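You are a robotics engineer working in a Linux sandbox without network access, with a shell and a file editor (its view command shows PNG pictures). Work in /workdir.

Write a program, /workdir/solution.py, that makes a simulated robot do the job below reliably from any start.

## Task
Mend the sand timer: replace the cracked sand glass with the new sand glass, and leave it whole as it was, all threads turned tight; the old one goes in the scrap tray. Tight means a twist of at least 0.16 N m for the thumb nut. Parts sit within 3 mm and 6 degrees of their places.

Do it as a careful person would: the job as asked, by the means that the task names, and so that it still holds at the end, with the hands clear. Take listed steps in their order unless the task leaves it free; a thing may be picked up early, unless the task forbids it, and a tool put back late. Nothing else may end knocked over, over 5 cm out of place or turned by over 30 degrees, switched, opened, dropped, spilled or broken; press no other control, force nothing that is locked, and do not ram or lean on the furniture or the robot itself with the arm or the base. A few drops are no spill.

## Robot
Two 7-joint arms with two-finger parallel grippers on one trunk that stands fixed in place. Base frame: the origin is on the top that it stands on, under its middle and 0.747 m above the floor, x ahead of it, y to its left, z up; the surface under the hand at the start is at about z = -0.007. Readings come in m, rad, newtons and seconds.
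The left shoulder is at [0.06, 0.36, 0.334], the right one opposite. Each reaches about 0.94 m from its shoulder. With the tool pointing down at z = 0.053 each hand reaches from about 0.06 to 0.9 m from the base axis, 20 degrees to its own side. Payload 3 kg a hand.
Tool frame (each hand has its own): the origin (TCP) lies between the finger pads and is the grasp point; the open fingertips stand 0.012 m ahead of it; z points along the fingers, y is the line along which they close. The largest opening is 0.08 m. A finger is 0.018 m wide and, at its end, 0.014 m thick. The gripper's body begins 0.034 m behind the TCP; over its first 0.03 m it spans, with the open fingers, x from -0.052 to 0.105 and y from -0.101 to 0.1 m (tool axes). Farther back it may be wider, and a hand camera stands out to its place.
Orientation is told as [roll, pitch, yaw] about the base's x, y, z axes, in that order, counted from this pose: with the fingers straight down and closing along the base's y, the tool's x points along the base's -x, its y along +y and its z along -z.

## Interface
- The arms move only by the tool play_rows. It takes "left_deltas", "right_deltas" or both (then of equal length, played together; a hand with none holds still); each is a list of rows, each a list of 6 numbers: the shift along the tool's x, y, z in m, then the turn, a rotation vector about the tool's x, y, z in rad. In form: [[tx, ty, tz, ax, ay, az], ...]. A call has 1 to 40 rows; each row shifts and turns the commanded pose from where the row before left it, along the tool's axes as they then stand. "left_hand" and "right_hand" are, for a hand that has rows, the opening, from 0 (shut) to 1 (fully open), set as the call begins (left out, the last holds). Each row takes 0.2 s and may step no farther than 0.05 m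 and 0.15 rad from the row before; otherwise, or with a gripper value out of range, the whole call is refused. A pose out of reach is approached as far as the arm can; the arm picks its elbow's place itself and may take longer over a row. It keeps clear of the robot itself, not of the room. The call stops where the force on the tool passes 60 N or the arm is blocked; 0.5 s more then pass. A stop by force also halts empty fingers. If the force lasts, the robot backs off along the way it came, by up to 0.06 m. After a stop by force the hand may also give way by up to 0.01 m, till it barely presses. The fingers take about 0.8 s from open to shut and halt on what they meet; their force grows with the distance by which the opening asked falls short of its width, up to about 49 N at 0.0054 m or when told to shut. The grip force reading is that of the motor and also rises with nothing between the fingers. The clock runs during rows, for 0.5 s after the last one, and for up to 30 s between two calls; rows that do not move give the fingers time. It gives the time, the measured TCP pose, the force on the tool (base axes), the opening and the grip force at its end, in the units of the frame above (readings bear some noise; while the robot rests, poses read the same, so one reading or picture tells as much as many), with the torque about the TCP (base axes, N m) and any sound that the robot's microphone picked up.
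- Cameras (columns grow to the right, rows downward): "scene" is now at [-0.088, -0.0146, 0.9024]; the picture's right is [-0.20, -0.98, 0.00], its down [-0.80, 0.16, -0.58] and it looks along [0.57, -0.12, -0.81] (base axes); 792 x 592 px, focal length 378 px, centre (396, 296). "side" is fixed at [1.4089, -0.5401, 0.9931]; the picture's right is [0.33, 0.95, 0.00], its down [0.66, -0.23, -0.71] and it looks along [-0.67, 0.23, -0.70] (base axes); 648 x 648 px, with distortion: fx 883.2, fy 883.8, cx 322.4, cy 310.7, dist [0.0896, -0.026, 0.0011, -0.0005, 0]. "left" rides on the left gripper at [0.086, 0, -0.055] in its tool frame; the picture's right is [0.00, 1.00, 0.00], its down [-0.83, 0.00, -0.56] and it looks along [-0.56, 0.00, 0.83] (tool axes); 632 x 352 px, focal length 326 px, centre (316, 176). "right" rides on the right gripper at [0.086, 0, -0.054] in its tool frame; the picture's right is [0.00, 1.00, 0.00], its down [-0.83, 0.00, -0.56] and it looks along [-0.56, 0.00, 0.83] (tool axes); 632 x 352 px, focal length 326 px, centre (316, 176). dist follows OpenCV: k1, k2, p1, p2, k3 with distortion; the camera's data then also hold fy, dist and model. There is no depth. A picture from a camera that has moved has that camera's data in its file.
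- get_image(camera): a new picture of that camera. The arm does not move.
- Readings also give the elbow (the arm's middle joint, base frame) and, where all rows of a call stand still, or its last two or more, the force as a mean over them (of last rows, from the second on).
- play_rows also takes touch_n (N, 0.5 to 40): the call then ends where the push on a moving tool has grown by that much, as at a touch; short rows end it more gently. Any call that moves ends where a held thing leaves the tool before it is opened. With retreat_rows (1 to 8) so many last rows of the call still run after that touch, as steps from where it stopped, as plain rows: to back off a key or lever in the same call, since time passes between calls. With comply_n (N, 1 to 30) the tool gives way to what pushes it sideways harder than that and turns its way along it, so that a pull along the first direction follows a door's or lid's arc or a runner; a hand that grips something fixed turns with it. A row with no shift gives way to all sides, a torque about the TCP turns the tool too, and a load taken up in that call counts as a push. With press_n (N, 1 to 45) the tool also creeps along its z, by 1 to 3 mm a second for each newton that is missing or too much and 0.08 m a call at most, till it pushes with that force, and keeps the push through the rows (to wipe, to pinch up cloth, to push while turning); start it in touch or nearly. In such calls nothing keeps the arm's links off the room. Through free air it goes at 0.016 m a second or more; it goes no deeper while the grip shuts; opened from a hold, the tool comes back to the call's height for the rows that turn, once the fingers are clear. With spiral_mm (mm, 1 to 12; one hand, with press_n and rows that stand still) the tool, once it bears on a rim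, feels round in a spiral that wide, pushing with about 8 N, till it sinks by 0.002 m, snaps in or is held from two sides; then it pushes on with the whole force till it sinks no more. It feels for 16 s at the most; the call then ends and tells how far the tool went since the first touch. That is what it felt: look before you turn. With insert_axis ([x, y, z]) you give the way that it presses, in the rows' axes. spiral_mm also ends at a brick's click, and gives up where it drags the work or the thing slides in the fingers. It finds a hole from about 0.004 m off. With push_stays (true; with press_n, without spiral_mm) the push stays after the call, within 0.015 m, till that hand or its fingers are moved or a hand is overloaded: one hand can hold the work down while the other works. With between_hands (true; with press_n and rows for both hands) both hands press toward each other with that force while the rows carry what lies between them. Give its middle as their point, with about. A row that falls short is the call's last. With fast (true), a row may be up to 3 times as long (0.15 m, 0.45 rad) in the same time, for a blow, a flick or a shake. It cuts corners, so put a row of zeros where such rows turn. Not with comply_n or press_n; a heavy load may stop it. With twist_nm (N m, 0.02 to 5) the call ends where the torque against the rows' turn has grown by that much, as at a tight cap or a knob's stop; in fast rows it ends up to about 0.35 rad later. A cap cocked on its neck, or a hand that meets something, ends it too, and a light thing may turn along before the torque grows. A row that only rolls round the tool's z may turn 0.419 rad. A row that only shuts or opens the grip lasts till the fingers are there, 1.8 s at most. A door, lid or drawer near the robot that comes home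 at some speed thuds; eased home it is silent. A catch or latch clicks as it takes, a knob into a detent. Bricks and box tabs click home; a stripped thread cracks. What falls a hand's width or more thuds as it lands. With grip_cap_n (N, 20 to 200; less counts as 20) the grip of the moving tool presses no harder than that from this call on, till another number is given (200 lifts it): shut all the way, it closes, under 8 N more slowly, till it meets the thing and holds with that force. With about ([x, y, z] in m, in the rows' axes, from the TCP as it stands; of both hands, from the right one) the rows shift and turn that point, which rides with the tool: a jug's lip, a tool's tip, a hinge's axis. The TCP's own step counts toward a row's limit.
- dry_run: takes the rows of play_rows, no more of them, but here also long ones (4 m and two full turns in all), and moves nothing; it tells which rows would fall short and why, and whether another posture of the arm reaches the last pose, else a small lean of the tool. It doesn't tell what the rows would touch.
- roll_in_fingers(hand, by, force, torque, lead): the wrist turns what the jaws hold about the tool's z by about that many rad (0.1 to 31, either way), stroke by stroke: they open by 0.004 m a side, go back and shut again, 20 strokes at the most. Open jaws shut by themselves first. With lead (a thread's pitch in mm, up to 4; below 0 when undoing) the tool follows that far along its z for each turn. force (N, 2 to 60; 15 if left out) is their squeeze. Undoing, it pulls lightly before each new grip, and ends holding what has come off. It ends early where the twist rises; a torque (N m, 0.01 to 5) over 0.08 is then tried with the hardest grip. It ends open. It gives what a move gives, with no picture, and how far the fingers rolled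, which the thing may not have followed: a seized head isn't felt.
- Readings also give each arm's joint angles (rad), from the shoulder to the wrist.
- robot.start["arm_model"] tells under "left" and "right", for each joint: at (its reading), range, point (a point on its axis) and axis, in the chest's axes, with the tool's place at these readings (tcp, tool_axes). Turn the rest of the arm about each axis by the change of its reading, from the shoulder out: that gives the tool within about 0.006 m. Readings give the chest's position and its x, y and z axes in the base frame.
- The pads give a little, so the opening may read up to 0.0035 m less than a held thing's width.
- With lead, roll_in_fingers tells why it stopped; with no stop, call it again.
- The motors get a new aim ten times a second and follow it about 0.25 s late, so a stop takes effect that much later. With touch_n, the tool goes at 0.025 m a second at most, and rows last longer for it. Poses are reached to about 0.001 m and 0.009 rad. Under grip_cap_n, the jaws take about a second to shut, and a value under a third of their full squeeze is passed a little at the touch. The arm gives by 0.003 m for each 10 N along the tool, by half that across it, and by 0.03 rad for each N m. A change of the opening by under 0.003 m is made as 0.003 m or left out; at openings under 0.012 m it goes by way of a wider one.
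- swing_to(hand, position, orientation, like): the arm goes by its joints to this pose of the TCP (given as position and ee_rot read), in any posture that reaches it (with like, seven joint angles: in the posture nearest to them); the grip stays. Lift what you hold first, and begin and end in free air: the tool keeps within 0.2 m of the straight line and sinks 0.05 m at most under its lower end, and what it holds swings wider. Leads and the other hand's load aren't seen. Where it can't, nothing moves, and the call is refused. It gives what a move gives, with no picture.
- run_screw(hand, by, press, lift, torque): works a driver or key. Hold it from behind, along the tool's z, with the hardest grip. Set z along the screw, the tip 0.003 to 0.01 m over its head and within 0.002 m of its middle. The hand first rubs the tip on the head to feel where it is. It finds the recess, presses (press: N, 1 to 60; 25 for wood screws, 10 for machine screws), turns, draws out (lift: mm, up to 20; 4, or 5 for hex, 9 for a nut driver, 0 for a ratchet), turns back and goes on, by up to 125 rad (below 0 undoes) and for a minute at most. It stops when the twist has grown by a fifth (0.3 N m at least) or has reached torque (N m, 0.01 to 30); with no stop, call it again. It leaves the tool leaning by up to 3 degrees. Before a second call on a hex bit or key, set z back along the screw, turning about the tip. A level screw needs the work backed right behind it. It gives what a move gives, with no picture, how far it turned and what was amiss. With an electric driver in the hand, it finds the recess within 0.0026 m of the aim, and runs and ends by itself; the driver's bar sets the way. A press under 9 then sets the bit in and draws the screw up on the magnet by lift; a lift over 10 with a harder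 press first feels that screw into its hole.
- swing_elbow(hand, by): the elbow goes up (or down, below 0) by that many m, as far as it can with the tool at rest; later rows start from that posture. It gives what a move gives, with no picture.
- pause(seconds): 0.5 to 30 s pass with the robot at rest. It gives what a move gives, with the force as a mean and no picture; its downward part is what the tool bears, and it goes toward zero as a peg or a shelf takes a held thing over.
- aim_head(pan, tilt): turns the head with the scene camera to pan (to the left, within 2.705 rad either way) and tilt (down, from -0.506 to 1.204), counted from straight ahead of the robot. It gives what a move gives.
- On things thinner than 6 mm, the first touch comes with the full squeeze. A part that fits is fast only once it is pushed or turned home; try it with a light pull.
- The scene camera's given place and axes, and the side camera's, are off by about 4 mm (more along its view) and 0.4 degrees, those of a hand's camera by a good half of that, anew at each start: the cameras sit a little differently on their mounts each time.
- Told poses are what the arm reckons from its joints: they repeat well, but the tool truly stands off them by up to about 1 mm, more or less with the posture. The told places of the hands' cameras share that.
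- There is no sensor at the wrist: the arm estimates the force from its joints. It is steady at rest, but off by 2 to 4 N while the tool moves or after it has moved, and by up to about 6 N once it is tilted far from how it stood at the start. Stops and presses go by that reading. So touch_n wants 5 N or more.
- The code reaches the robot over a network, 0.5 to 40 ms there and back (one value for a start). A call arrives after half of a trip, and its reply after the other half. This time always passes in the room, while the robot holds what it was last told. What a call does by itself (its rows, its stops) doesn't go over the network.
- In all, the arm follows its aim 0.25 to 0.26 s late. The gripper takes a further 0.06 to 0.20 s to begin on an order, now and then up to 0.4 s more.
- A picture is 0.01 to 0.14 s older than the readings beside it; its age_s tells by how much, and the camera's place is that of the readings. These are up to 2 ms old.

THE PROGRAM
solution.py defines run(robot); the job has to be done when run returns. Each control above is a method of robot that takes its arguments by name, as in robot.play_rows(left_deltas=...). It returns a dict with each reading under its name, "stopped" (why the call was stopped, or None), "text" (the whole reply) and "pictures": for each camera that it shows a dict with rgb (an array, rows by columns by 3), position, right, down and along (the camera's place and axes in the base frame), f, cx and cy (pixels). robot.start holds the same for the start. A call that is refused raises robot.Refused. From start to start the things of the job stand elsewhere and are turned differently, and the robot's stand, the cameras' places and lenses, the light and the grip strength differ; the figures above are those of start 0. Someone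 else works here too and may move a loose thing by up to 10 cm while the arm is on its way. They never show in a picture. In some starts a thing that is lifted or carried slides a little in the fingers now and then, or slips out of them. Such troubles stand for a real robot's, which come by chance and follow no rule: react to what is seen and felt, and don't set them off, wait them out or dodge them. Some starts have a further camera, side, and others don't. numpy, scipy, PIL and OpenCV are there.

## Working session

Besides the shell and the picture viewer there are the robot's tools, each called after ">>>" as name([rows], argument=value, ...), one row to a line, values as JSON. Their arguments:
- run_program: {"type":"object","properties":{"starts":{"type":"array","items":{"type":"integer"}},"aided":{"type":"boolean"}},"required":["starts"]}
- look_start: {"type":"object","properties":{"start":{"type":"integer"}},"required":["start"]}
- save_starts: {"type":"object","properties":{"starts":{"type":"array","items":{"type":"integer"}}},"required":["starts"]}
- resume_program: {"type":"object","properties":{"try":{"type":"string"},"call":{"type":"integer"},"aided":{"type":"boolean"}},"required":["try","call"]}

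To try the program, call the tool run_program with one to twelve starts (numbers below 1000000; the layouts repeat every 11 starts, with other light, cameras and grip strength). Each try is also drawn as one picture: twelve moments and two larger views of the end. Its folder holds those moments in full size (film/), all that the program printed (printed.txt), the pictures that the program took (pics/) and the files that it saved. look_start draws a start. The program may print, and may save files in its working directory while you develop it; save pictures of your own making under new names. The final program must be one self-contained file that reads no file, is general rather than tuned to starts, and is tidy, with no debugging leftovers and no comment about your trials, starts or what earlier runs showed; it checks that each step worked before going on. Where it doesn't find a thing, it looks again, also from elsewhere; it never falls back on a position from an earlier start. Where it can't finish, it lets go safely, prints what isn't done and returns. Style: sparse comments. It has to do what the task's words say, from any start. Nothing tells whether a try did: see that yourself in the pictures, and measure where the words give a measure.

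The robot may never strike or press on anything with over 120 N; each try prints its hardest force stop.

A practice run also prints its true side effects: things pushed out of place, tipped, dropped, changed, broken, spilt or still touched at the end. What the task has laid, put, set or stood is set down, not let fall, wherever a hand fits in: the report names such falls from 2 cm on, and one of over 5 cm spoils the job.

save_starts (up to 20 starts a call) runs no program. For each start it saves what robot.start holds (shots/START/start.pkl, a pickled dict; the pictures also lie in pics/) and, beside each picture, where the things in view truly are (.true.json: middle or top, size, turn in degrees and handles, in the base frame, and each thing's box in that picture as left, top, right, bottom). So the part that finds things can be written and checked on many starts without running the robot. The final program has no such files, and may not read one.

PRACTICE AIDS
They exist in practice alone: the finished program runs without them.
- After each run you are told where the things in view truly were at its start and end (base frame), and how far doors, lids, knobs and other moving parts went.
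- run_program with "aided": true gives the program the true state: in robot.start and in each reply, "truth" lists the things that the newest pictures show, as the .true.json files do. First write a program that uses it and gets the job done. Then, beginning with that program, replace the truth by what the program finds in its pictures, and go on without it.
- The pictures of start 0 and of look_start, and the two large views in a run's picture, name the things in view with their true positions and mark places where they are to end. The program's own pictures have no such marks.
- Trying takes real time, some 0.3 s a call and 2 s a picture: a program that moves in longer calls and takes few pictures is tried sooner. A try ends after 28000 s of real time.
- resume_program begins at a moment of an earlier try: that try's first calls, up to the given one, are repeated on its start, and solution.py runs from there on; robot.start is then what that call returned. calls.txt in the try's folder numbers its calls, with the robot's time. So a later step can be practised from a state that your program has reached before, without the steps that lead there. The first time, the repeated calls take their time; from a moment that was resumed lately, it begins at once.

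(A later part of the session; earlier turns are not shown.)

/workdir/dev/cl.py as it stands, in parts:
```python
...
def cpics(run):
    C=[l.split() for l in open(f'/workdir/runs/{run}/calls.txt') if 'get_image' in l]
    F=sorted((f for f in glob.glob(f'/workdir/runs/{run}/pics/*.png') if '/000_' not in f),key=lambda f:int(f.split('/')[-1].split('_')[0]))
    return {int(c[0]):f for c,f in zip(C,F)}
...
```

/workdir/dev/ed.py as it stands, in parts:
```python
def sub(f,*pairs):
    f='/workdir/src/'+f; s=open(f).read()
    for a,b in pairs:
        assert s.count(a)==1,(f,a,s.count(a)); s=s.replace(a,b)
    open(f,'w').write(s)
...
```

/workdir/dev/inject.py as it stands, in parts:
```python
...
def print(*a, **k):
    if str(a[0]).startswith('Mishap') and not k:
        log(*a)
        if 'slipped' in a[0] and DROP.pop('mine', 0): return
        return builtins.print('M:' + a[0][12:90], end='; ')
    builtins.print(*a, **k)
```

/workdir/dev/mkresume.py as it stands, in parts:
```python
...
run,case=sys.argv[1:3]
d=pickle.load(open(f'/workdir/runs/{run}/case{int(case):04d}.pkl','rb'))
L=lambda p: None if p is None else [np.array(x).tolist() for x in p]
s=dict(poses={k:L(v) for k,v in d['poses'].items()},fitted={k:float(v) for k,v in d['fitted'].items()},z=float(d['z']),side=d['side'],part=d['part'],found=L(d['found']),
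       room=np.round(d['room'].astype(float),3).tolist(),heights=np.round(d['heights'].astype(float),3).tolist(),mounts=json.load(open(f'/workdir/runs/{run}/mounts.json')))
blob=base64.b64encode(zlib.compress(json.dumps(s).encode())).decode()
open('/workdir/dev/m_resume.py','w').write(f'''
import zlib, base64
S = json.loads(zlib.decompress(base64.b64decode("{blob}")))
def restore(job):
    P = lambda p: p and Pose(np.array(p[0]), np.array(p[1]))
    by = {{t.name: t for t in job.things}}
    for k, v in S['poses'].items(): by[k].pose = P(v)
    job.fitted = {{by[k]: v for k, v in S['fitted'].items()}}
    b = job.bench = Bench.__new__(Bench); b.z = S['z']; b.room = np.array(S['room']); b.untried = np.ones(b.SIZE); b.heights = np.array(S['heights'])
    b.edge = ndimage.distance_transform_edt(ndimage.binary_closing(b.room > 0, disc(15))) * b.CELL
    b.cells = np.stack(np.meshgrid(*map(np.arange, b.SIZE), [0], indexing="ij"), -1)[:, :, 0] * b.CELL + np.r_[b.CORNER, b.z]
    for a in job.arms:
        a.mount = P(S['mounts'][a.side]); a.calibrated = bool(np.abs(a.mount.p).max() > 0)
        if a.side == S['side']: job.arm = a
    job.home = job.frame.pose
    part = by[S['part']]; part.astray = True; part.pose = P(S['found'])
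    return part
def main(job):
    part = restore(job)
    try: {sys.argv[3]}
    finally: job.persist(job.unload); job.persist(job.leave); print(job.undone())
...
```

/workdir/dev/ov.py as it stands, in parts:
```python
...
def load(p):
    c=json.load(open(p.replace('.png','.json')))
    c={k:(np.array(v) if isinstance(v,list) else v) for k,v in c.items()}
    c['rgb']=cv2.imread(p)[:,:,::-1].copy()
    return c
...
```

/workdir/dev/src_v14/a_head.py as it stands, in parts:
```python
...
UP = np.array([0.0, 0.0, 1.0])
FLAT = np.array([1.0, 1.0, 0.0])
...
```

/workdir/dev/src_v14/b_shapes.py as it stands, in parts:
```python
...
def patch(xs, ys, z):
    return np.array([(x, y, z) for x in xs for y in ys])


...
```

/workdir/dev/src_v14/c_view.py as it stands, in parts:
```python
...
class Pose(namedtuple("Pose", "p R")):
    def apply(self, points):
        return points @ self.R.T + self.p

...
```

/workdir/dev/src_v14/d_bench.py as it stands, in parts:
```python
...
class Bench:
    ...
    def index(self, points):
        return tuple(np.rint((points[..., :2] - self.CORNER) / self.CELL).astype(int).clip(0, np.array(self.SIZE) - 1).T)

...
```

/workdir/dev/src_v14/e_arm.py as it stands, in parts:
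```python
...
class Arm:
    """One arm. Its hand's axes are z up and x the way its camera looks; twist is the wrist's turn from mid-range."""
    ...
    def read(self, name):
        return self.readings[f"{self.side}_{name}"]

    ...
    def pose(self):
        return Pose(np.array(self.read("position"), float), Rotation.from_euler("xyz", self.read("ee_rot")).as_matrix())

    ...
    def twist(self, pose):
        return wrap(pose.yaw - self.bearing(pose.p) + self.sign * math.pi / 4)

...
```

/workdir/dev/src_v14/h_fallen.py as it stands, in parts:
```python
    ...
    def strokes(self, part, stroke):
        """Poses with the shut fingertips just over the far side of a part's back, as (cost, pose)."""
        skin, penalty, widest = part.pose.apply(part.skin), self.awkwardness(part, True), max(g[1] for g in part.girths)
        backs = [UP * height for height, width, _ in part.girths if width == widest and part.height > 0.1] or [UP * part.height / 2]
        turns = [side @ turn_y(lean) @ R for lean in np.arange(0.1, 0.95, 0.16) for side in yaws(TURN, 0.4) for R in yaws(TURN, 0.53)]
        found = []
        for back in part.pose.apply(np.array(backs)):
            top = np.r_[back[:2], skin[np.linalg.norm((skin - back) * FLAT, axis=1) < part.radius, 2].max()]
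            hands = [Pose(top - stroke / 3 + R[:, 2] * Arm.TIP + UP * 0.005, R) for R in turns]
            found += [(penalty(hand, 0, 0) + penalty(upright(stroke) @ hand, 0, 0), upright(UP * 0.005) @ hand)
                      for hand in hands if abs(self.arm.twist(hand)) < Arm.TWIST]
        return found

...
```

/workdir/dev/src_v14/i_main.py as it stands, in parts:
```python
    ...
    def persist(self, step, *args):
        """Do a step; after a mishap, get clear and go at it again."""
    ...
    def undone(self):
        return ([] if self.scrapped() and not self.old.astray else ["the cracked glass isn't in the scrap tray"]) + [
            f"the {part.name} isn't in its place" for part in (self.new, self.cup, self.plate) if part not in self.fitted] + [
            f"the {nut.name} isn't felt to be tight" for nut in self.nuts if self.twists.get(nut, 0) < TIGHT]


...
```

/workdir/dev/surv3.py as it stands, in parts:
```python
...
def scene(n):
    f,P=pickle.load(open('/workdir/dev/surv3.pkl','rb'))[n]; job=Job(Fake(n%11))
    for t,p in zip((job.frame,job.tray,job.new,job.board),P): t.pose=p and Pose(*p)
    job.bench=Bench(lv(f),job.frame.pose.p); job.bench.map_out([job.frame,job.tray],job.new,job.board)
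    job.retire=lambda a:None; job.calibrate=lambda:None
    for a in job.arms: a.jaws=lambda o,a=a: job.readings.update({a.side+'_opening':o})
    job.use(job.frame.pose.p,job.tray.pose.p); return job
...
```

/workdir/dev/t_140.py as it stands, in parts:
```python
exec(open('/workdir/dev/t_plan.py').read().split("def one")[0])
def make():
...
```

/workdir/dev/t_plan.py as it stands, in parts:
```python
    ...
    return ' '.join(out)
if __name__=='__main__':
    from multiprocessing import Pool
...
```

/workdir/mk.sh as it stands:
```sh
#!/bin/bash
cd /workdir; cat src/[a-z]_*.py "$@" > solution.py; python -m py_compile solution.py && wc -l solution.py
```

```bash
cd /workdir && for f in $(grep -l "> roll_out" runs/0[5-7]*/log.txt); do echo "== $f"; grep -E "> roll_out|= locate|> pick_up" $f | grep -B2 -A1 "> roll_out" | grep -v "^--\|pick_up" | sed 's/^ *//' | cut -c1-110 | head -14; done 2>/dev/null | head -150; cut -c1-300 dev/m_full.py; cut -c1-300 dev/inject.py
```

```text
== runs/051_start41/log.txt
= locate cracked glass 0.2 -> [332.7,-237.5,14.5]y123.9t89.9 
> roll_out cracked glass
= locate cracked glass 0.2 -> [345.1,-230.7,14.1]y-72.1t89.7 
> roll_out cracked glass
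= locate cracked glass 0.2 -> [308.7,-117.2,15.3]y124.3t90.2 
> roll_out cracked glass
= locate cracked glass 0.2 -> [345.8,-96.0,15.0]y-66.9t90.0 
== runs/053_start69/log.txt
= locate top plate 0.2 -> [447.1,54.6,23.5]y-90.0t179.3 
> roll_out top plate
= locate top plate 0.2 -> [446.3,53.9,24.0]y120.3t179.6 
> roll_out top plate
= locate top plate 0.2 -> [421.0,48.6,23.6]y-179.7t179.5 
> roll_out top plate
= locate top plate 0.2 -> [416.9,47.1,23.6]y-90.1t179.6 
> roll_out top plate
= locate top plate 0.2 -> [319.1,13.8,24.6]y-29.7t173.8 
> roll_out top plate
= locate top plate 0.2 -> [317.8,12.9,24.7]y-179.9t175.0 
> roll_out top plate
= locate top plate 0.2 -> [317.3,14.3,23.6]y180.0t179.3 
> roll_out top plate
== runs/053_start70/log.txt
= locate third thumb nut 0.06 -> [465.2,-136.7,-1.4]y0.0t0.5 
= locate top plate 0.2 -> [535.9,-194.8,26.2]y30.9t172.2 
> roll_out top plate
= locate top plate 0.2 -> [537.0,-194.9,26.1]y179.8t173.0 
> roll_out top plate
= locate top plate 0.2 -> [537.2,-194.8,26.2]y60.0t172.9 
> roll_out top plate
= locate top plate 0.2 -> [538.5,-194.0,26.3]y30.4t173.3 
> roll_out top plate
= locate top plate 0.2 -> [538.8,-193.6,26.2]y59.8t173.4 
> roll_out top plate
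= locate top plate 0.2 -> [538.6,-193.4,26.1]y60.0t173.2 
> roll_out top plate
= locate top plate 0.2 -> [539.0,-193.5,26.1]y0.7t173.4 
== runs/053_start71/log.txt
= locate cup 0.2 -> [479.0,-203.6,134.8]y-0.0t0.9 
= locate cracked glass 0.2 -> [320.1,-171.6,20.8]y137.9t91.0 
> roll_out cracked glass
== runs/053_start73/log.txt
= locate third thumb nut 0.2 -> [436.9,187.4,6.4]y-60.1t89.8 
> roll_out third thumb nut
== runs/053_start75/log.txt
= locate second thumb nut 0.2 -> [426.1,-14.8,157.8]y-0.0t0.2 
= locate top plate 0.2 -> [519.0,88.5,17.6]y-180.0t179.4 
> roll_out top plate
= locate top plate 0.2 -> [573.7,139.5,17.5]y-180.0t179.6 
> roll_out top plate
= locate top plate 0.2 -> [579.1,140.9,17.6]y150.3t179.5 
> roll_out top plate
== runs/053_start77/log.txt
= locate cup 0.2 -> [674.3,-520.8,-5.9]y0.0t0.3 
= locate top plate 0.2 -> [433.4,-85.6,20.7]y-180.0t179.6 
> roll_out top plate
= locate top plate 0.2 -> [379.5,-125.7,20.0]y-60.5t179.7 
> roll_out top plate
= locate top plate 0.2 -> [381.9,-111.5,20.4]y-180.0t179.5 
> roll_out top plate
= locate top plate 0.2 -> [381.9,-111.8,20.4]y89.6t179.6 
> roll_out top plate
= locate top plate 0.2 -> [383.2,-118.3,20.6]y-180.0t179.6 
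> roll_out top plate
= locate top plate 0.2 -> [361.2,-179.1,19.9]y30.1t179.1 
> roll_out top plate
= locate top plate 0.2 -> [359.1,-183.4,20.4]y-180.0t179.4 
== runs/055_start85/log.txt
= locate cup 0.2 -> [500.7,-60.0,4.2]y-87.7t179.5 
> roll_out cup (left right)
= locate cup 0.2 -> [542.6,-41.7,4.2]y180.0t179.8 
= locate cup 0.2 -> [543.0,-42.0,5.4]y180.0t178.2 
> roll_out cup (left right)
= locate cup 0.2 -> [587.0,-12.7,4.3]y180.0t179.5 
= locate cup 0.2 -> [587.1,-12.9,4.3]y-180.0t179.3 
> roll_out cup (left right)
= locate cup 0.2 -> [632.1,7.5,4.2]y88.2t179.6 
= locate cup 0.2 -> [632.3,7.0,5.1]y180.0t179.3 
> roll_out cup (left right)
= locate cup 0.2 -> [634.5,9.7,4.2]y0.0t179.5 
== runs/055_start86/log.txt
= locate top plate 0.2 -> [432.5,-153.7,21.2]y-178.9t159.7 
> roll_out top plate (left right)
= locate top plate 0.2 -> [432.6,-152.9,19.6]y149.6t159.9 
> roll_out top plate (right left)
= locate top plate 0.2 -> [432.3,-153.8,21.3]y90.0t159.7 
> roll_out top plate (right left)
== runs/075_start126/log.txt
= locate cup 0.2 -> [470.6,-307.9,-4.2]y62.5t0.9 
> roll_out cup (right left)
== runs/075_start127/log.txt
= locate top plate 0.2 -> [369.5,-158.7,20.2]y-90.4t167.5 
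> roll_out top plate (right left)
= locate top plate 0.2 -> [369.6,-158.7,20.0]y-90.6t167.4 
> roll_out top plate (right left)
= locate top plate 0.2 -> [369.7,-158.7,20.3]y-90.5t167.4 
> roll_out top plate (left right)
= locate top plate 0.2 -> [370.1,-158.3,19.4]y-90.4t167.4 
> roll_out top plate (right left)
= locate top plate 0.2 -> [369.7,-158.6,20.0]y-120.0t167.6 
> roll_out top plate (right left)
SEEN = set()
_carry = Job.carry
def carry(job, part, put, to):
    if (part, put.__name__) not in SEEN and not part.astray:
        SEEN.add((part, put.__name__)); DROP.pop('z', None)
        DROP.update(delay=RNG.uniform(1.0, 5.5) if RNG.random() < (0.6 if part in job.nuts else 1) else None, t0=None)
    try: return _carry(job, part, put, to)
    finally: DROP.update(delay=None)
Job.carry = carry
for _n in ('park', 'fit', 'scrap', 'start_nut'): getattr(Job, _n).__name__ = _n

RNG = np.random.default_rng()
DROP = dict(delay=None, t0=None)
_play2 = Arm.play
def play(self, rows, **k):
    rows = list(rows)
    if self.load and DROP['delay'] is not None and not k:
        t, z = self.robot.t, self.pose.p[2]
        DROP.setdefault('z', z)
        for i, row in enumerate(rows):
            if DROP['t0'] is None and z > DROP['z'] + 0.02: DROP['t0'] = t
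            if DROP['t0'] is not None and t >= DROP['t0'] + DROP['delay']:
                DROP.update(delay=None, t0=None); DROP.pop('z')
                if i: _play2(self, rows[:i])
                load, self.load = self.load, None
                log('INJECTED DROP', load.name)
                _play2(self, [self.STILL], **{self.side + '_hand': min(1, (self.read('opening') + 0.005) / 0.08)})
                _play2(self, rows[i:i + 2] + [[0, 0, 0.012, 0, 0, 0]])
                _play2(self, [self.STILL], **{self.side + '_hand': 0.0})
                self.load = load
                if self.read('opening') > 0.01: log('DID NOT DROP'); raise Trouble('no drop')
                DROP['mine'] = 1
                raise Dropped
            t += 0.2; z += row[2]
    return _play2(self, rows, **k)
Arm.play = play
_look = Arm.look
def look(self):
    v = _look(self); v.n = self.robot.n; v.truth = self.robot.truth; return v
Arm.look = look
def tp(p): return None if p is None else (np.array(p.p), np.array(p.R))
def save_case(job, part, views, places, found=None):
    d = dict(part=part.name, places=places, z=job.bench.z, poses={t.name: tp(t.pose) for t in job.things}, fitted={t.name: r for t, r in job.fitted.items()}, found=tp(found),
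             views=[dict(n=v.n, camera=tp(v.camera), hand=tp(v.hand), covered=np.packbits(v.covered), truth=v.truth) for v in views], side=job.arm.side,
             room=np.float32(job.bench.room), heights=np.float32(job.bench.heights))
    pickle.dump(d, open('case%04d.pkl' % job.robot.n, 'wb'))
def true_fallen(job, part, views, near):
    name = NAMES['thumb nut' if 'nut' in part.name else part.name][0]
    c = [t for v in views for t in v.truth or [] if name in t['name'] and 'centre' in t]
    if part in job.nuts:
        others = [job.where(n).apply(UP * 0.01) for n in job.nuts if n is not part]
        c = [t for t in c if min(np.linalg.norm(o - t['centre']) for o in others) > 0.008]
    return min(c, key=lambda t: np.linalg.norm(near - t['centre'])) if c else None
_hunt = Job.hunt
def hunt(job, part, views, places, *g):
    t0 = time.time(); s, pose = _hunt(job, part, views, places, *g); save_case(job, part, views, places, pose)
    m = pose.apply(UP * part.height / 2); t = true_fallen(job, part, views, m) or dict(centre=[0, 0, 0], tilt=-1); rel = job.frame.pose.local(np.array(t['centre']))
    line = '%s s%.2f e%.1f t%d/%d r%d z%d' % (part.name[:5], s, 1000 * np.linalg.norm(m - t['centre']), math.degrees(pose.tilt), t['tilt'], 1000 * np.hypot(*rel[:2]), 1000 * rel[2])
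    log('HUNT', len(places), line, '%ds' % (time.time() - t0))
    if len(places) == 1: print('%s%d/%d' % (part.name[:2], t['tilt'], 100 * np.hypot(*rel[:2])), end=' ')
    return s, pose
Job.hunt = hunt
import builtins
def print(*a, **k):
    if str(a[0]).startswith('Mishap') and not k:
        log(*a)
        if 'slipped' in a[0] and DROP.pop('mine', 0): return
        return builtins.print('M:' + a[0][12:90], end='; ')
    builtins.print(*a, **k)
```

```bash
cd /workdir && grep -n "> roll_out" runs/075_start127/log.txt | head -3; awk '/> roll_out/{c++} c==1' runs/075_start127/log.txt | grep -v "^ *~" | head -32 | sed 's/^ *//' | cut -c1-200; echo; awk '/> roll_out/{c++} c==1' runs/055_start86/log.txt | grep -v "^ *~" | head -24 | sed 's/^ *//' | cut -c1-200
```

```text
1913: > roll_out top plate (right left)
1998: > roll_out top plate (right left)
2083: > roll_out top plate (left right)
> roll_out top plate (right left)
> reach_in [374.3,-150.0,54.2]y105.1t5.7 0
. 861 t1513 r 1 [0.0,0.0,0.0] 0.00 _hand=0 > p [516.8,-609.0,419.8] [0.0,0.0,-28.7] F [-0.3,-0.5,0.1] Tz0.01 H [1.3,-1.6,-0.9] q [-0.40,-0.13,-0.09] o0.0 g28
. 862 t1517 r 19 [-99.0,476.4,235.7] -2.33 > p [367.2,-156.6,171.5] [-5.1,-2.7,105.3] F [-0.9,-0.5,0.4] Tz0.15 H [1.1,-1.3,-1.4] q [0.35,-0.27,0.27] o0.0 g28
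. 863 swing_to right [0.56,-0.26,0.02,2.88,0.06,0.42,-1.30]
. 864 t1519 r 2 [0.9,1.5,17.7] -0.00 > p [367.0,-157.3,154.0] [-5.1,-2.8,105.2] F [-0.1,0.3,-0.5] Tz0.11 H [0.7,-2.1,-0.8] q [0.57,-0.20,0.02] o0.0 g28
. 865 t1528 r 40 [-0.0,-0.0,78.7] 0.00 uch_n=5 > p [373.4,-151.7,74.5] [-5.1,-2.8,105.2] F [0.4,0.4,1.2] Tz0.08 H [0.7,-2.0,-0.7] q [0.56,0.13,0.05] o0.0 g28
. 866 t1531 r 12 [-0.0,-0.0,21.6] 0.00 uch_n=5 > p [374.2,-149.5,52.4] [-5.1,-2.8,105.2] F [-1.1,-1.8,0.8] Tz0.17 H [0.6,-2.0,-0.7] q [0.55,0.23,0.07] o0.0 g28
= lower [374.3,-150.0,54.2]y105.1t5.7 [-70.6,-70.6,995.0] -> -0.001787 
= reach_in [374.3,-150.0,54.2]y105.1t5.7 0 -> ([-7.1,-7.1,99.5] True) 
. 867 t1533 r 9 [0.7,1.2,14.2] 0.00 uch_n=5 > p [374.6,-149.9,38.2] [-5.1,-2.8,105.2] F [-0.6,-1.9,0.5] Tz0.16 H [0.7,-1.9,-0.7] q [0.53,0.28,0.08] o0.0 g28
= lower [374.3,-150.0,38.2]y105.1t5.7 -> 2.943e-05 
. 868 t1537 r 18 [0.0,0.0,-100.0] 0.00 > p [367.2,-157.0,137.2] [-5.1,-2.8,105.2] F [-0.4,1.0,-0.9] Tz0.23 H [0.6,-2.0,-0.8] q [0.55,-0.14,0.05] o0.0 g28
= roll_out top plate (right left) -> True 
> locate top plate 0.2
> look_round [370.8,-156.2,-8.8] 0.26
. 869 t1539 r 1 [0.0,0.0,0.0] 0.00 _hand=1 > p [367.2,-157.0,137.2] [-5.1,-2.8,105.2] F [-0.4,1.1,-1.0] Tz0.23 H [0.7,-2.1,-0.8] q [0.55,-0.14,0.05] o80.0 g0
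. 870 t1540 r 3 [-2.8,-4.9,-56.6] 0.00 > p [366.7,-157.1,194.9] [-5.1,-2.8,105.2] F [-0.6,-0.4,0.3] Tz0.04 H [0.5,-0.8,-0.9] q [0.59,-0.34,-0.01] o80.0 g0
. 871 t1543 r 14 [75.0,-110.1,-34.1] -1.69 > p [497.0,-89.5,250.6] [0.2,19.8,-156.9] F [-1.0,0.1,0.3] Tz0.19 H [0.7,-0.9,-1.0] q [0.71,-0.10,-0.16] o80.0 g0
. 872 t1544 r 2 [0.1,-0.0,-0.1] -0.00 > p [496.9,-89.6,250.7] [0.2,19.8,-157.0] F [-1.0,0.2,0.4] Tz0.20 H [0.7,-0.9,-1.1] q [0.71,-0.10,-0.16] o80.0 g0
. 873 get_image right timer[423,-62,77]y143 new s[540,218,58]y4 cork [424,-62,136]y142 top p[371,-156,7]y-54t167 thumb[381,-280,2]y-118 thumb[421,-359,2]y-86 thumb[357,-226,2]y-37 crack[423,-61,80]y14
. 874 t1545 r 2 [0.1,-0.1,0.0] 0.00 > p [496.9,-89.6,250.7] [0.2,19.8,-157.0] F [-0.8,0.1,0.4] Tz0.20 H [0.7,-1.0,-1.1] q [0.71,-0.10,-0.16] o80.0 g0
. 875 t1548 r 12 [4.9,95.7,1.8] 1.47 > p [471.7,-188.7,251.3] [-0.1,20.3,113.1] F [-2.0,-0.6,-0.3] Tz0.11 H [0.8,-1.0,-1.6] q [0.48,-0.17,0.02] o80.0 g0
. 876 get_image right timer[423,-62,77]y143 new s[540,218,58]y4 cork [424,-62,136]y142 top p[371,-156,7]y-54t167 thumb[381,-280,2]y-118 thumb[421,-359,2]y-86 thumb[357,-226,2]y-37 crack[423,-61,80]y14
. 877 t1551 r 11 [-11.3,92.6,-4.1] 1.32 > p [372.6,-154.1,251.0] [0.1,20.1,32.4] F [1.2,0.2,0.2] Tz-0.12 H [1.1,-1.0,-1.7] q [0.46,-0.21,0.12] o80.0 g0
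. 878 t1552 r 2 [-0.1,0.1,-0.0] 0.00 > p [372.6,-153.7,250.7] [0.1,20.2,32.5] F [1.0,0.0,-0.2] Tz-0.09 H [1.0,-0.9,-1.7] q [0.46,-0.21,0.12] o80.0 g0
. 879 get_image right timer[423,-62,77]y143 new s[540,218,58]y4 cork [424,-62,136]y142 top p[371,-156,7]y-54t167 thumb[381,-280,2]y-118 thumb[421,-359,2]y-86 thumb[357,-226,2]y-37 crack[423,-61,80]y14
. 880 t1555 r 10 [-0.5,87.5,-0.2] 1.14 > p [370.9,-57.7,250.9] [-0.1,20.0,-37.1] F [1.0,0.5,-0.9] Tz0.12 H [1.4,-1.5,-1.6] q [0.45,-0.18,0.21] o80.0 g0
. 881 get_image right timer[423,-62,77]y143 new s[540,218,58]y4 cork [424,-62,136]y142 top p[371,-156,7]y-54t167 thumb[381,-280,2]y-118 thumb[421,-359,2]y-86 thumb[357,-226,2]y-37 crack[423,-61,80]y14
= look_round [370.8,-156.2,-8.8] 0.26 -> (view873 view876 view879 view881) 
HUNT 3 top p s0.67 e0.9 t167/167 r107 z15 199s
> look_round [370.9,-155.7,-7.3] 0.1512

> roll_out top plate (left right)
> reach_in [433.5,-143.6,61.5]y-122.3t24.1 0
. 882 t1551 l 1 [0.0,0.0,0.0] 0.00 _hand=0 > p [516.3,609.3,420.2] [0.1,0.1,28.7] F [0.7,0.7,0.7] Tz0.10 H [1.4,0.5,0.1] q [-0.34,-0.13,-0.15] o0.0 g48
. 883 t1559 l 36 [-557.4,-604.4,185.7] 2.52 > p [433.1,-167.2,168.6] [-12.4,20.7,-122.3] F [-0.5,-0.5,0.0] Tz0.13 H [1.2,0.8,0.3] q [0.65,0.76,0.50] o0.0 g47
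. 884 swing_to left [0.93,0.70,0.12,1.43,-0.29,1.39,-0.95]
. 885 t1561 l 3 [-18.4,10.6,47.7] -0.00 > p [433.5,-167.9,116.4] [-12.7,20.7,-122.3] F [-0.3,-1.4,-1.4] Tz0.23 H [1.2,0.7,0.5] q [0.93,0.78,0.12] o0.0 g48
. 886 t1568 l 32 [-0.0,0.0,60.0] 0.00 uch_n=5 > p [434.0,-144.3,62.7] [-12.7,20.6,-122.3] F [-0.9,-1.6,-1.5] Tz0.10 H [1.3,0.7,0.5] q [0.90,0.81,0.11] o0.0 g47
= lower [433.5,-143.6,61.5]y-122.3t24.1 [0.0,-407.8,913.1] -> 0.001378 
= reach_in [433.5,-143.6,61.5]y-122.3t24.1 0 -> ([0.0,-24.5,54.8] True) 
. 887 t1571 l 10 [-6.1,3.5,15.7] 0.00 uch_n=5 > p [433.8,-144.2,46.2] [-12.7,20.6,-122.3] F [-1.6,-1.1,-0.1] Tz0.05 H [1.3,0.6,0.6] q [0.90,0.84,0.11] o0.0 g48
= lower [433.5,-143.6,45.5]y-122.3t24.1 -> 0.0006812 
. 888 t1574 l 11 [0.0,-0.0,-60.0] 0.00 > p [433.0,-168.6,100.7] [-12.6,20.6,-122.3] F [-1.7,-1.8,-0.6] Tz-0.08 H [1.2,0.6,0.6] q [0.92,0.80,0.13] o0.0 g47
= roll_out top plate (left right) -> True 
> locate top plate 0.2
> look_round [434.0,-158.0,-9.9] 0.26
. 889 t1575 l 1 [0.0,0.0,0.0] 0.00 _hand=1 > p [433.0,-168.6,100.6] [-12.6,20.6,-122.3] F [-1.8,-1.9,-0.6] Tz-0.10 H [1.2,0.6,0.6] q [0.92,0.80,0.13] o80.0 g0
. 890 t1577 l 6 [43.5,-25.1,-112.2] 0.00 > p [433.5,-169.0,223.4] [-12.6,20.6,-122.3] F [-0.3,-1.2,-0.6] Tz0.06 H [1.3,0.5,0.5] q [0.91,0.65,0.15] o80.0 g0
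. 891 t1580 l 14 [43.5,38.0,-18.7] 1.66 > p [483.7,-208.2,250.7] [-0.1,20.1,135.6] F [-0.3,1.1,0.8] Tz0.13 H [1.3,0.6,0.5] q [0.52,0.46,0.45] o80.0 g0
. 892 swing_to left [0.86,0.42,0.09,1.82,-0.16,0.56,-2.87]
. 893 get_image left timer[432,-49,76]y27 new s[372,283,57]y81 cork [432,-49,135]y27 top p[435,-157,8]y26t159 thumb[402,-279,1]y151 thumb[580,122,1]y-84 thumb[420,202,1]y-162 crack[433,-49,79]y27
. 894 t1584 l 12 [-0.9,-83.8,-0.3] -1.40 > p [491.1,-118.2,250.5] [0.0,20.1,-138.8] F [-0.1,-1.5,-1.2] Tz0.05 H [1.3,0.6,0.5] q [1.17,0.40,-0.28] o80.0 g0
. 895 swing_to left [0.90,0.38,0.02,1.77,-0.42,1.05,-1.28]
. 896 get_image left timer[432,-49,76]y27 new s[372,283,57]y81 cork [432,-49,135]y27 top p[435,-157,8]y26t159 thumb[402,-279,1]y151 thumb[580,122,1]y-84 thumb[420,202,1]y-162 crack[433,-49,79]y27
. 897 t1588 l 12 [-1.8,-89.7,-0.7] -1.40 > p [391.6,-101.6,250.3] [0.2,20.0,-53.3] F [-0.3,-0.8,-1.0] Tz0.07 H [1.2,0.6,0.5] q [0.98,0.35,-0.04] o80.0 g0
```

```bash
cd /workdir && export OMP_NUM_THREADS=1 OPENBLAS_NUM_THREADS=1 && sed -n '/^def surface/,/^$/p' src/b_shapes.py && sed -n 20,40p src/b_shapes.py && ls runs/075_start127/case* runs/055_start86/case* runs/053_start70/case* runs/075_start126/case* runs/051_start41/case* | tr '\n' ' '; sed -n 1,20p src/e_arm.py; sed -n '/def travel/,/^$/p;/def switch_to/,/^$/p;/def use/,/^$/p;/def calibrate/,/^$/p' src/f_job.py
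```

```text
def surface(solids, step=0.006):
    points = []
    for s in solids:
        for start, end in zip(s.profile[:-1], s.profile[1:]):
            for x in np.linspace(start, end, 2 + int(np.linalg.norm(end - start) / step)):
                points.append(s.at + (ring(*x, 4 + int(TURN * x[0] / step)) if len(x) == 2 else x[None]))
    return np.concatenate(points)


POSTS = [0.045 * np.array([math.cos(k * TURN / 3), math.sin(k * TURN / 3), 0]) for k in range(3)]
SEAT_Z, CUP_Z, PLATE_Z, NUT_Z, STUD_Z = 0.030, 0.139, 0.151, 0.161, 0.171
NUT_H, CUP_H, PLATE_H, GLASS_H = 0.020, 0.011, 0.026, 0.116

NUT = [solid([(3, 0), (11.5, 0), (11.5, 16), (8, 20), (0, 20)])]
CUP = [solid([(16.2, 0), (24.2, 0), (24.2, 11), (0, 11)])]
DISC = [solid([(0, 0), (55.8, 0), (57.8, 2), (57.8, 8), (55.8, 10), (0, 10)]),
        solid([(12.9, 10), (12.9, 24.7), (11.6, 26), (0, 26)])]
HOLES = [solid([(3.6, 10)], p, False) for p in POSTS]
PLATE = DISC + HOLES
STUDS = [solid([(2.6, 151), (2.6, 171), (0, 171)], p) for p in POSTS]
BASE = [solid([(0, 16), (58, 16), (58, 28), (56, 30), (0, 30)]),
        solid([(24, 30), (24, 37), (16.2, 37)])]
FRAME = BASE + STUDS + [solid([(6.8, 30), (6.8, 34), (5.1, 38), (5.1, 143), (6.8, 147), (6.8, 151), (0, 151)], p)
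                        for p in POSTS]
BULB = [(14.8, 10), (17.5, 14), (21.6, 19), (23, 24), (23.2, 29), (22.9, 34), (20.9, 40), (16.4, 47), (7.9, 54),
        (3.3, 58)]
GLASS = [solid([(14.8, 2)] + BULB + [(r, 116 - z) for r, z in BULB[-2::-1]] + [(14.8, 114), (13, 116), (0, 116)],
               opaque=False)]
SAND = [solid([(22.3, 31)], opaque=False)] + blind([solid([(13.5, 1), (13.5, 10), (17, 15), (20.5, 21), (22, 32)])])
runs/051_start41/case0013.pkl runs/051_start41/case0027.pkl runs/051_start41/case0056.pkl runs/051_start41/case0072.pkl runs/051_start41/case0106.pkl runs/051_start41/case0120.pkl runs/051_start41/case0153.pkl runs/051_start41/case0169.pkl runs/051_start41/case0200.pkl runs/051_start41/case0217.pkl runs/051_start41/case0247.pkl runs/051_start41/case0259.pkl runs/053_start70/case0293.pkl runs/053_start70/case0305.pkl runs/053_start70/case0333.pkl runs/053_start70/case0349.pkl runs/053_start70/case0381.pkl runs/053_start70/case0394.pkl runs/053_start70/case0553.pkl runs/053_start70/case0566.pkl runs/053_start70/case0592.pkl runs/053_start70/case0606.pkl runs/053_start70/case0769.pkl runs/053_start70/case0782.pkl runs/053_start70/case0807.pkl runs/053_start70/case0818.pkl runs/053_start70/case0875.pkl runs/053_start70/case0888.pkl runs/053_start70/case0921.pkl runs/053_start70/case0932.pkl runs/053_start70/case0973.pkl runs/053_start70/case0984.pkl runs/053_start70/case1007.pkl runs/053_start70/case1019.pkl runs/053_start70/case1046.pkl runs/053_start70/case1062.pkl runs/053_start70/case1095.pkl runs/053_start70/case1106.pkl runs/053_start70/case1147.pkl runs/053_start70/case1160.pkl runs/053_start70/case1184.pkl runs/053_start70/case1196.pkl runs/053_start70/case1224.pkl runs/053_start70/case1235.pkl runs/055_start86/case0275.pkl runs/055_start86/case0288.pkl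 runs/055_start86/case0596.pkl runs/055_start86/case0610.pkl runs/055_start86/case0637.pkl runs/055_start86/case0651.pkl runs/055_start86/case0678.pkl runs/055_start86/case0693.pkl runs/055_start86/case0740.pkl runs/055_start86/case0755.pkl runs/055_start86/case0784.pkl runs/055_start86/case0798.pkl runs/055_start86/case0823.pkl runs/055_start86/case0837.pkl runs/055_start86/case0865.pkl runs/055_start86/case0878.pkl runs/055_start86/case0900.pkl runs/055_start86/case0913.pkl runs/055_start86/case0937.pkl runs/055_start86/case0950.pkl runs/075_start126/case0285.pkl runs/075_start126/case0299.pkl runs/075_start126/case0331.pkl runs/075_start126/case0343.pkl runs/075_start126/case0654.pkl runs/075_start126/case0666.pkl runs/075_start126/case0722.pkl runs/075_start126/case0738.pkl runs/075_start127/case0404.pkl runs/075_start127/case0414.pkl runs/075_start127/case0577.pkl runs/075_start127/case0587.pkl runs/075_start127/case0653.pkl runs/075_start127/case0666.pkl runs/075_start127/case0697.pkl runs/075_start127/case0710.pkl runs/075_start127/case0738.pkl runs/075_start127/case0751.pkl runs/075_start127/case0797.pkl runs/075_start127/case0810.pkl runs/075_start127/case0842.pkl runs/075_start127/case0856.pkl runs/075_start127/case0881.pkl runs/075_start127/case0895.pkl runs/075_start127/case0918.pkl runs/075_start127/case0933.pkl runs/075_start127/case0955.pkl runs/075_start127/case0968.pkl runs/075_start127/case0991.pkl runs/075_start127/case1006.pkl 

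# ---------------------------------------------------------------- moving

class Arm:
    """One arm. Its hand's axes are z up and x the way its camera looks; twist is the wrist's turn from mid-range."""
    FLIP = np.array([-1.0, 1.0, -1.0])
    STILL = [0.0] * 6
    TWIST, TIP, SPAN = 0.75 * math.pi, 0.012, 0.08
    PALM = np.r_[patch(np.linspace(-0.035, 0.035, 4), np.linspace(-0.102, 0.102, 11), 0.034),
                 patch([-0.035, 0.035], np.linspace(-0.102, 0.102, 7), 0.1),
                 patch(np.linspace(-0.112, 0.052, 10), [-0.025, 0, 0.025], 0.045)]
    WRIST = np.r_[ring(0.05, 0.11, 10), ring(0.055, 0.24, 10), patch([-0.065, -0.11], np.linspace(-0.1, 0.1, 7), 0.152),
                  patch([-0.14], np.linspace(-0.1, 0.1, 5), 0.207)]
    UPPER_ARM, FOREARM = 0.327, 0.393

    def __init__(self, robot, readings, side):
        self.robot, self.readings, self.side = robot, readings, side
        self.sign = 1 if side == "left" else -1
        self.shoulder = np.array([0.06, 0.36 * self.sign])
    def travel(self, goal, arm=None):
        """Go to a pose, just high enough to clear everything on the way even if the load slides down a little."""
        arm = arm or self.arm
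        distance = np.linalg.norm((goal.p - arm.aim.p)[:2])
        if distance > 0.015 or abs(arm.twist(goal) - arm.twist(arm.aim)) > 0.1:
            gap = 0.03 if arm.load and distance > 0.05 else 0.01
            way = np.array([self.raised(pose, arm, gap).p for pose in arm.path(arm.aim, goal, 30)])
            spans = np.linalg.norm(way[:, None, :2] - way[:, :2], axis=2)
            heights = (way[:, 2] - 0.8 * np.maximum(spans - 0.03, 0)).max(1)
            arm.rise_to(heights[0])
            arm.square_elbow()
            arm.glide(Pose(np.r_[goal.p[:2], heights[-1]], goal.R), 0.035, heights)
            arm.square_elbow()
        arm.move(goal, 0.03, 0.002)

    def use(self, *places, part=None):
        """Work with the arm that reaches these places best and has room to take the part."""
        def strain(arm):
            reaches, room = np.array([arm.reach(p) for p in places]), 0.0
            if part and part not in self.fitted:
                room = max(self.margin(arm.twisted(part.pose.apply(UP * part.grip), t), part, arm) for t in ANY_TWIST)
            return (np.abs(reaches - 0.5).max() + 2 * (reaches.max() > 0.77) + 2 * arm.crowded(np.array(places)).any()
                    - 15 * room - 0.12 * (arm is self.arm))

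    def switch_to(self, arm):
        if arm is not self.arm:
            for each in self.arms:
                self.retire(each)
            self.arm = arm
        if not arm.calibrated:
            self.calibrate()

    def calibrate(self):
        """Find how the hand's camera really sits, from three sides of the timer and a touch on it."""
        arm, frame = self.arm, self.frame
        solids = self.model(frame)
        for _ in range(3):
            self.seek(frame)
            self.travel(arm.twisted(frame.pose.apply(UP * 0.245), TURN / 3))
            views = [self.look()]
            for _ in range(2):
                arm.roll(-TURN / 3)
                views.append(self.look())
            turns = [frame.pose.R @ turn_z(a) for a in (-0.06, 0, 0.06)]
            found = [search(v, solids, frame.pose.p, 0.018, turns, np.arange(-5, 6) * 0.003)[0] for v in views]
            if min(score for score, _ in found) > frame.sure:
                break
        else:
            raise Trouble("the timer can't be made out")
        terms = np.concatenate([np.c_[np.eye(3), -v.camera.R] for v in views] + [np.c_[np.zeros((3, 3)), np.eye(3) / 10]])
        x = np.linalg.lstsq(terms, np.concatenate([pose.p for _, pose in found] + [np.zeros(3)]), rcond=None)[0]
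        arm.mount = upright(x[3:])
        for view in views:
            view.camera = view.camera @ arm.mount
        pose, rest = refine(views, solids, Pose(x[:3], found[0][1].R), [0.003] * 3 + [0, 0, 0.05], [0.002] * 3 + [0.005] * 3)
        first = not any(a.calibrated for a in self.arms)
        table = self.feel_table(pose) if first else frame.pose.p[2]
        arm.mount = arm.mount @ rest @ upright(UP @ views[0].camera.R * (table - pose.p[2]))
        frame.pose = upright(np.r_[pose.p[:2], table], pose.yaw)
        arm.calibrated = True
        if first:
            self.realign(frame.pose.p - self.bench.landmark)
```

```bash
cd /workdir && export OMP_NUM_THREADS=1 OPENBLAS_NUM_THREADS=1 && python - <<'EOF'
exec(open('dev/ed.py').read())
sub('h_fallen.py',('''"""Poses with the shut fingertips just over the far side of a part's back, as (cost, pose)."""''',
'''"""Poses with the lowest edge of the shut fingertips just over the far side of a part's back, as (cost, pose)."""'''),
('''        for back in part.pose.apply(np.array(backs)):
            top = np.r_[back[:2], skin[np.linalg.norm((skin - back) * FLAT, axis=1) < part.radius, 2].max()]
            hands = [Pose(top - stroke / 3 + R[:, 2] * Arm.TIP + UP * 0.005, R) for R in turns]
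''','''        for back in part.pose.apply(np.array(backs)) - stroke / 2:
            over = np.r_[back[:2], skin[np.argsort(np.linalg.norm((skin - back) * FLAT, axis=1))[:16], 2].max() + 0.005]
            hands = [Pose(over + R @ (np.clip(5 * R[2], -1, 1) * [0.009, 0.014, Arm.TIP]), R) for R in turns]
'''))
EOF
cat > dev/mkmulti.py <<'EOF'
# mkmulti.py 'code' run:case ...   -> dev/m_resume.py with one state per resumed moment
import sys,pickle,json,zlib,base64,numpy as np
code,cases=sys.argv[1],sys.argv[2:]
L=lambda p: None if p is None else [np.array(x).tolist() for x in p]
out={}
for c in cases:
    run,case=c.split(':'); d=pickle.load(open(f'/workdir/runs/{run}/case{int(case):04d}.pkl','rb'))
    t=[float(l.split()[1]) for l in open(f'/workdir/runs/{run}/calls.txt') if l.split()[0]==case][0]
    out[str(t)]=dict(poses={k:L(v) for k,v in d['poses'].items()},fitted={k:float(v) for k,v in d['fitted'].items()},z=float(d['z']),side=d['side'],part=d['part'],found=L(d['found']),
       room=np.round(d['room'].astype(float),3).tolist(),heights=np.round(d['heights'].astype(float),3).tolist(),mounts=json.load(open(f'/workdir/runs/{run}/mounts.json')))
    print(c,t,d['part'])
blob=base64.b64encode(zlib.compress(json.dumps(out).encode())).decode()
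src=open('/workdir/dev/mkresume.py').read(); body=src[src.index('def restore'):src.index('def main')].replace('{{','{').replace('}}','}')
open('/workdir/dev/m_resume.py','w').write(f'''
import zlib, base64
ALL = json.loads(zlib.decompress(base64.b64decode("{blob}")))
{body}
def main(job):
    global S
    S = ALL[min(ALL, key=lambda t: abs(float(t) - job.readings['time_s']))]
    part = restore(job)
    try: {code}
    finally: job.persist(job.unload); job.persist(job.leave); print(len(job.undone()), 'undone')
''')
EOF
python - <<'EOF'
exec(open('/workdir/dev/t_140.py').read().split("if __name__")[0])
job=make(); job.old.pose=Pose(*pickle.load(open('/tmp/g140.pkl','rb'))[0][1])
tp=lambda p: None if p is None else (np.array(p.p), np.array(p.R))
pickle.dump(dict(part=job.old.name,z=job.bench.z,poses={t.name:tp(t.pose) for t in job.things},fitted={},found=tp(job.old.pose),side='right',room=job.bench.room,heights=job.bench.heights),open('/workdir/runs/076_start140/case0673.pkl','wb'))
json.dump({s:[[0,0,0],np.eye(3).tolist()] for s in ('left','right')},open('/workdir/runs/076_start140/mounts.json','w'))
EOF
cat > dev/t_multi.py <<'EOF'
exec(open('/workdir/dev/t_plan.py').read().split("def one")[0])
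exec(open('/workdir/dev/m_resume.py').read().split('def main')[0])
def one(key):
    global S
    S=ALL[key]; job=scene(0); view=job.bench.view; part=restore(job); job.bench.view=view
    middle=part.pose.apply(UP*part.height/2); out=[f'{key} {part.name} {middle.round(3)} {part.pose.R[:,2].round(2)} frame {job.frame.pose.p.round(3)}']
    def ri(h,o):
        tips=h.apply(patch([-0.009,0.009],[-0.014,0.014],-Arm.TIP))
        out.append(f'   reach {job.arm.side} {h.p.round(3)} axis {h.R[:,2].round(2)} twist {job.arm.twist(h):.1f} {o} tips {((tips-middle)*1000).round().astype(int).tolist()}'); raise KeyError
    job.reach_in=ri
    for way in (job.turn_over,job.pick_up,job.roll_out):
        try: r=way(part,sorted(job.arms,key=lambda a:a.side!=S['side']))
        except KeyError: r=True
        out.append(f' {way.__name__} {r}')
    return '\n'.join(out)
if __name__=='__main__':
    from multiprocessing import Pool
    with Pool(2) as P:
        for l in P.imap(one,list(ALL)): print(l,flush=True)
EOF
python dev/mkmulti.py 'job.persist(job.recover, part)' 076_start140:673 075_start127:856 055_start86:878 053_start70:888 075_start126:738 051_start41:27 051_start41:72 && time python dev/t_multi.py; grep -n "> roll_out" -B3 runs/053_start70/log.txt | grep -m1 -A3 HUNT | cut -c1-100; grep -m1 -A2 "> roll_out" runs/053_start70/log.txt | cut -c1-80
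```

```text
076_start140:673 1051.2 cracked glass
075_start127:856 1494.0 top plate
055_start86:878 1534.6 top plate
053_start70:888 1451.5 top plate
075_start126:738 1147.2 cup
051_start41:27 58.8 cracked glass
051_start41:72 134.4 cracked glass
1051.2 cracked glass [ 0.477 -0.382  0.017] [ 0.49 -0.87  0.  ] frame [ 0.5   -0.214 -0.01 ]
 turn_over False
 pick_up False
   reach right [ 0.469 -0.407  0.065] axis [0.38 0.16 0.91] twist 0.3 0.0 tips [[-7, -43, 38], [-28, -26, 44], [3, -29, 32], [-18, -12, 37]]
 roll_out True
1494.0 top plate [ 0.371 -0.156  0.007] [ 0.1   0.19 -0.98] frame [ 0.423 -0.062 -0.009]
 turn_over False
 pick_up False
   reach right [ 0.367 -0.141  0.051] axis [ 0.16 -0.38  0.91] twist -0.0 0.0 tips [[6, 11, 26], [-21, 13, 32], [9, 27, 33], [-18, 30, 38]]
 roll_out True
1534.6 top plate [ 0.434 -0.158  0.009] [ 0.11 -0.33 -0.94] frame [ 0.435 -0.055 -0.01 ]
 turn_over False
 pick_up False
   reach right [ 0.436 -0.14   0.044] axis [-0.1  -0.24  0.97] twist -0.1 0.0 tips [[13, 7, 21], [-13, 18, 21], [19, 23, 26], [-7, 34, 26]]
 roll_out True
1451.5 top plate [ 0.536 -0.197  0.013] [-0.02 -0.13 -0.99] frame [ 0.38   0.055 -0.003]
   reach right [ 0.556 -0.231  0.042] axis [ 0.31 -0.56  0.76] twist -0.5 0.08 tips [[14, -42, 11], [4, -23, 29], [30, -33, 11], [19, -14, 29]]
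 turn_over True
 pick_up False
   reach right [ 0.523 -0.205  0.051] axis [ 0.09 -0.04  1.  ] twist 0.1 0.0 tips [[-4, -21, 24], [-30, -11, 27], [3, -5, 24], [-23, 6, 27]]
 roll_out True
1147.2 cup [ 0.471 -0.308  0.001] [-0.01  0.    1.  ] frame [ 0.469 -0.207 -0.005]
 turn_over False
 pick_up False
 roll_out False
58.8 cracked glass [ 0.305 -0.187  0.015] [-0.48  0.88  0.  ] frame [ 0.501 -0.216 -0.01 ]
 turn_over False
 pick_up False
   reach right [ 0.282 -0.167  0.061] axis [0.62 0.26 0.74] twist 2.0 0.0 tips [[-29, 32, 32], [-19, 6, 32], [-41, 27, 44], [-31, 1, 44]]
 roll_out True
134.4 cracked glass [ 0.317 -0.18   0.014] [-0.49  0.87  0.01] frame [ 0.501 -0.216 -0.01 ]
 turn_over False
 pick_up False
   reach right [ 0.292 -0.162  0.06 ] axis [0.51 0.21 0.84] twist 2.0 0.0 tips [[-29, 31, 31], [-18, 5, 31], [-43, 25, 41], [-32, -1, 41]]
 roll_out True
 > roll_out top plate
  = stroking top plate [608.1,793.8,0.0] 0 -> [518.0,-219.6,55.8]y-82.5 
  . 892 t1464 l 1 [0.0,0.0,0.0] 0.00 _hand=0 > p [516.2,609.4,419.8] [0.1,-0.1,2
real	0m19.864s
user	0m34.632s
sys	0m0.175s
```

```bash
cd /workdir && ./mk.sh dev/tail.py dev/inject.py dev/m_resume.py
```

```text
2166 solution.py
```

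>>> resume_program(try="076_start140", call=673, aided=true)

```text
start 140: the program ran to its end; ended at 1312 s after 123 calls; force stops 0; side effects: timer cracked was dropped, not set down; picture: runs/078_start140/film.png
truly, at the start (base frame, m): timer frame middle [0.498, -0.215, 0.075], turned 59.0 degrees; new sand glass middle [0.362, -0.012, 0.056], turned -26.0 degrees; top plate middle [0.498, -0.215, 0.154], turned 59.0 degrees; thumb nut middle [0.459, -0.192, 0.161], turned 59.0 degrees; thumb nut middle [0.497, -0.26, 0.161], turned 59.0 degrees; thumb nut middle [0.537, -0.193, 0.161], turned 59.0 degrees; cracked sand glass middle [0.498, -0.215, 0.078], turned 59.0 degrees; scrap tray top [0.661, -0.448, -0.006], turned 126.0 degrees; timer leaflet middle [0.249, -0.305, 0.123], turned 130.0 degrees
truly, at the end (base frame, m): timer frame middle [0.5, -0.214, 0.075], turned 13.0 degrees; new sand glass middle [0.362, -0.012, 0.056], turned -26.0 degrees; cork cup middle [0.741, -0.319, -0.004], turned 54.0 degrees; top plate middle [0.62, -0.619, 0.003], turned 27.0 degrees; thumb nut middle [0.58, -0.719, 0.0], turned 163.0 degrees; thumb nut middle [0.501, -0.739, 0.0], turned -154.0 degrees; thumb nut middle [0.719, -0.239, 0.0], turned 179.0 degrees; cracked sand glass middle [0.477, -0.381, 0.014], turned -150.0 degrees; scrap tray top [0.661, -0.448, -0.006], turned 126.0 degrees
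M:timer's knob isn't felt where it is seen; M:timer's knob isn't felt where it is seen; M:timer's knob isn't felt where it is seen; M:timer's knob isn't felt where it is seen; M:timer's knob isn't felt where it is seen; M:timer's knob isn't felt where it is seen; M:timer's knob isn't felt where it is seen; 7 undone
FAILED 123 1312.4 Stuck(Trouble("the timer's knob isn't felt where it is seen")) ~~~~~~~~~~~^^^^^^^^^^^^^^^^^^^
```

```bash
cd /workdir && python - <<'EOF'
s=open('dev/mkmulti.py').read()
s=s.replace("    part = restore(job)\n    try:","    part = restore(job); job.feel_table = lambda p: job.bench.z; job.realign = lambda d: None; job.bench.landmark = job.frame.pose.p\n    try:")
open('dev/mkmulti.py','w').write(s)
EOF
python dev/mkmulti.py 'job.persist(job.recover, part)' 076_start140:673 075_start127:856 055_start86:878 053_start70:888 075_start126:738 051_start41:27 051_start41:72 >/dev/null && ./mk.sh dev/tail.py dev/inject.py dev/m_resume.py
```

```text
2166 solution.py
```

>>> resume_program(try="076_start140", call=673, aided=true)

```text
start 140: the program ran to its end; ended at 1600 s after 229 calls; force stops 0; side effects: none; picture: runs/079_start140/film.png
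truly, at the start (base frame, m): timer frame middle [0.498, -0.215, 0.075], turned 59.0 degrees; new sand glass middle [0.362, -0.012, 0.056], turned -26.0 degrees; top plate middle [0.498, -0.215, 0.154], turned 59.0 degrees; thumb nut middle [0.459, -0.192, 0.161], turned 59.0 degrees; thumb nut middle [0.497, -0.26, 0.161], turned 59.0 degrees; thumb nut middle [0.537, -0.193, 0.161], turned 59.0 degrees; cracked sand glass middle [0.498, -0.215, 0.078], turned 59.0 degrees; scrap tray top [0.661, -0.448, -0.006], turned 126.0 degrees; timer leaflet middle [0.249, -0.305, 0.123], turned 130.0 degrees
truly, at the end (base frame, m): timer frame middle [0.5, -0.214, 0.075], turned 13.0 degrees; new sand glass middle [0.362, -0.012, 0.056], turned -26.0 degrees; cork cup middle [0.741, -0.319, -0.004], turned 54.0 degrees; top plate middle [0.62, -0.619, 0.003], turned 27.0 degrees; thumb nut middle [0.58, -0.719, 0.0], turned 163.0 degrees; thumb nut middle [0.501, -0.739, 0.0], turned -154.0 degrees; thumb nut middle [0.719, -0.239, 0.0], turned 179.0 degrees; cracked sand glass middle [0.52, -0.401, 0.048], turned -58.0 degrees; scrap tray top [0.661, -0.448, -0.006], turned 126.0 degrees
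cr90/16 cr90/15 M:cracked glass slipped out of the fingers; cr90/16 cr90/42 cr90/42 cr180/18 cr180/18 7 undone
done 229 calls 1600.2 s
```

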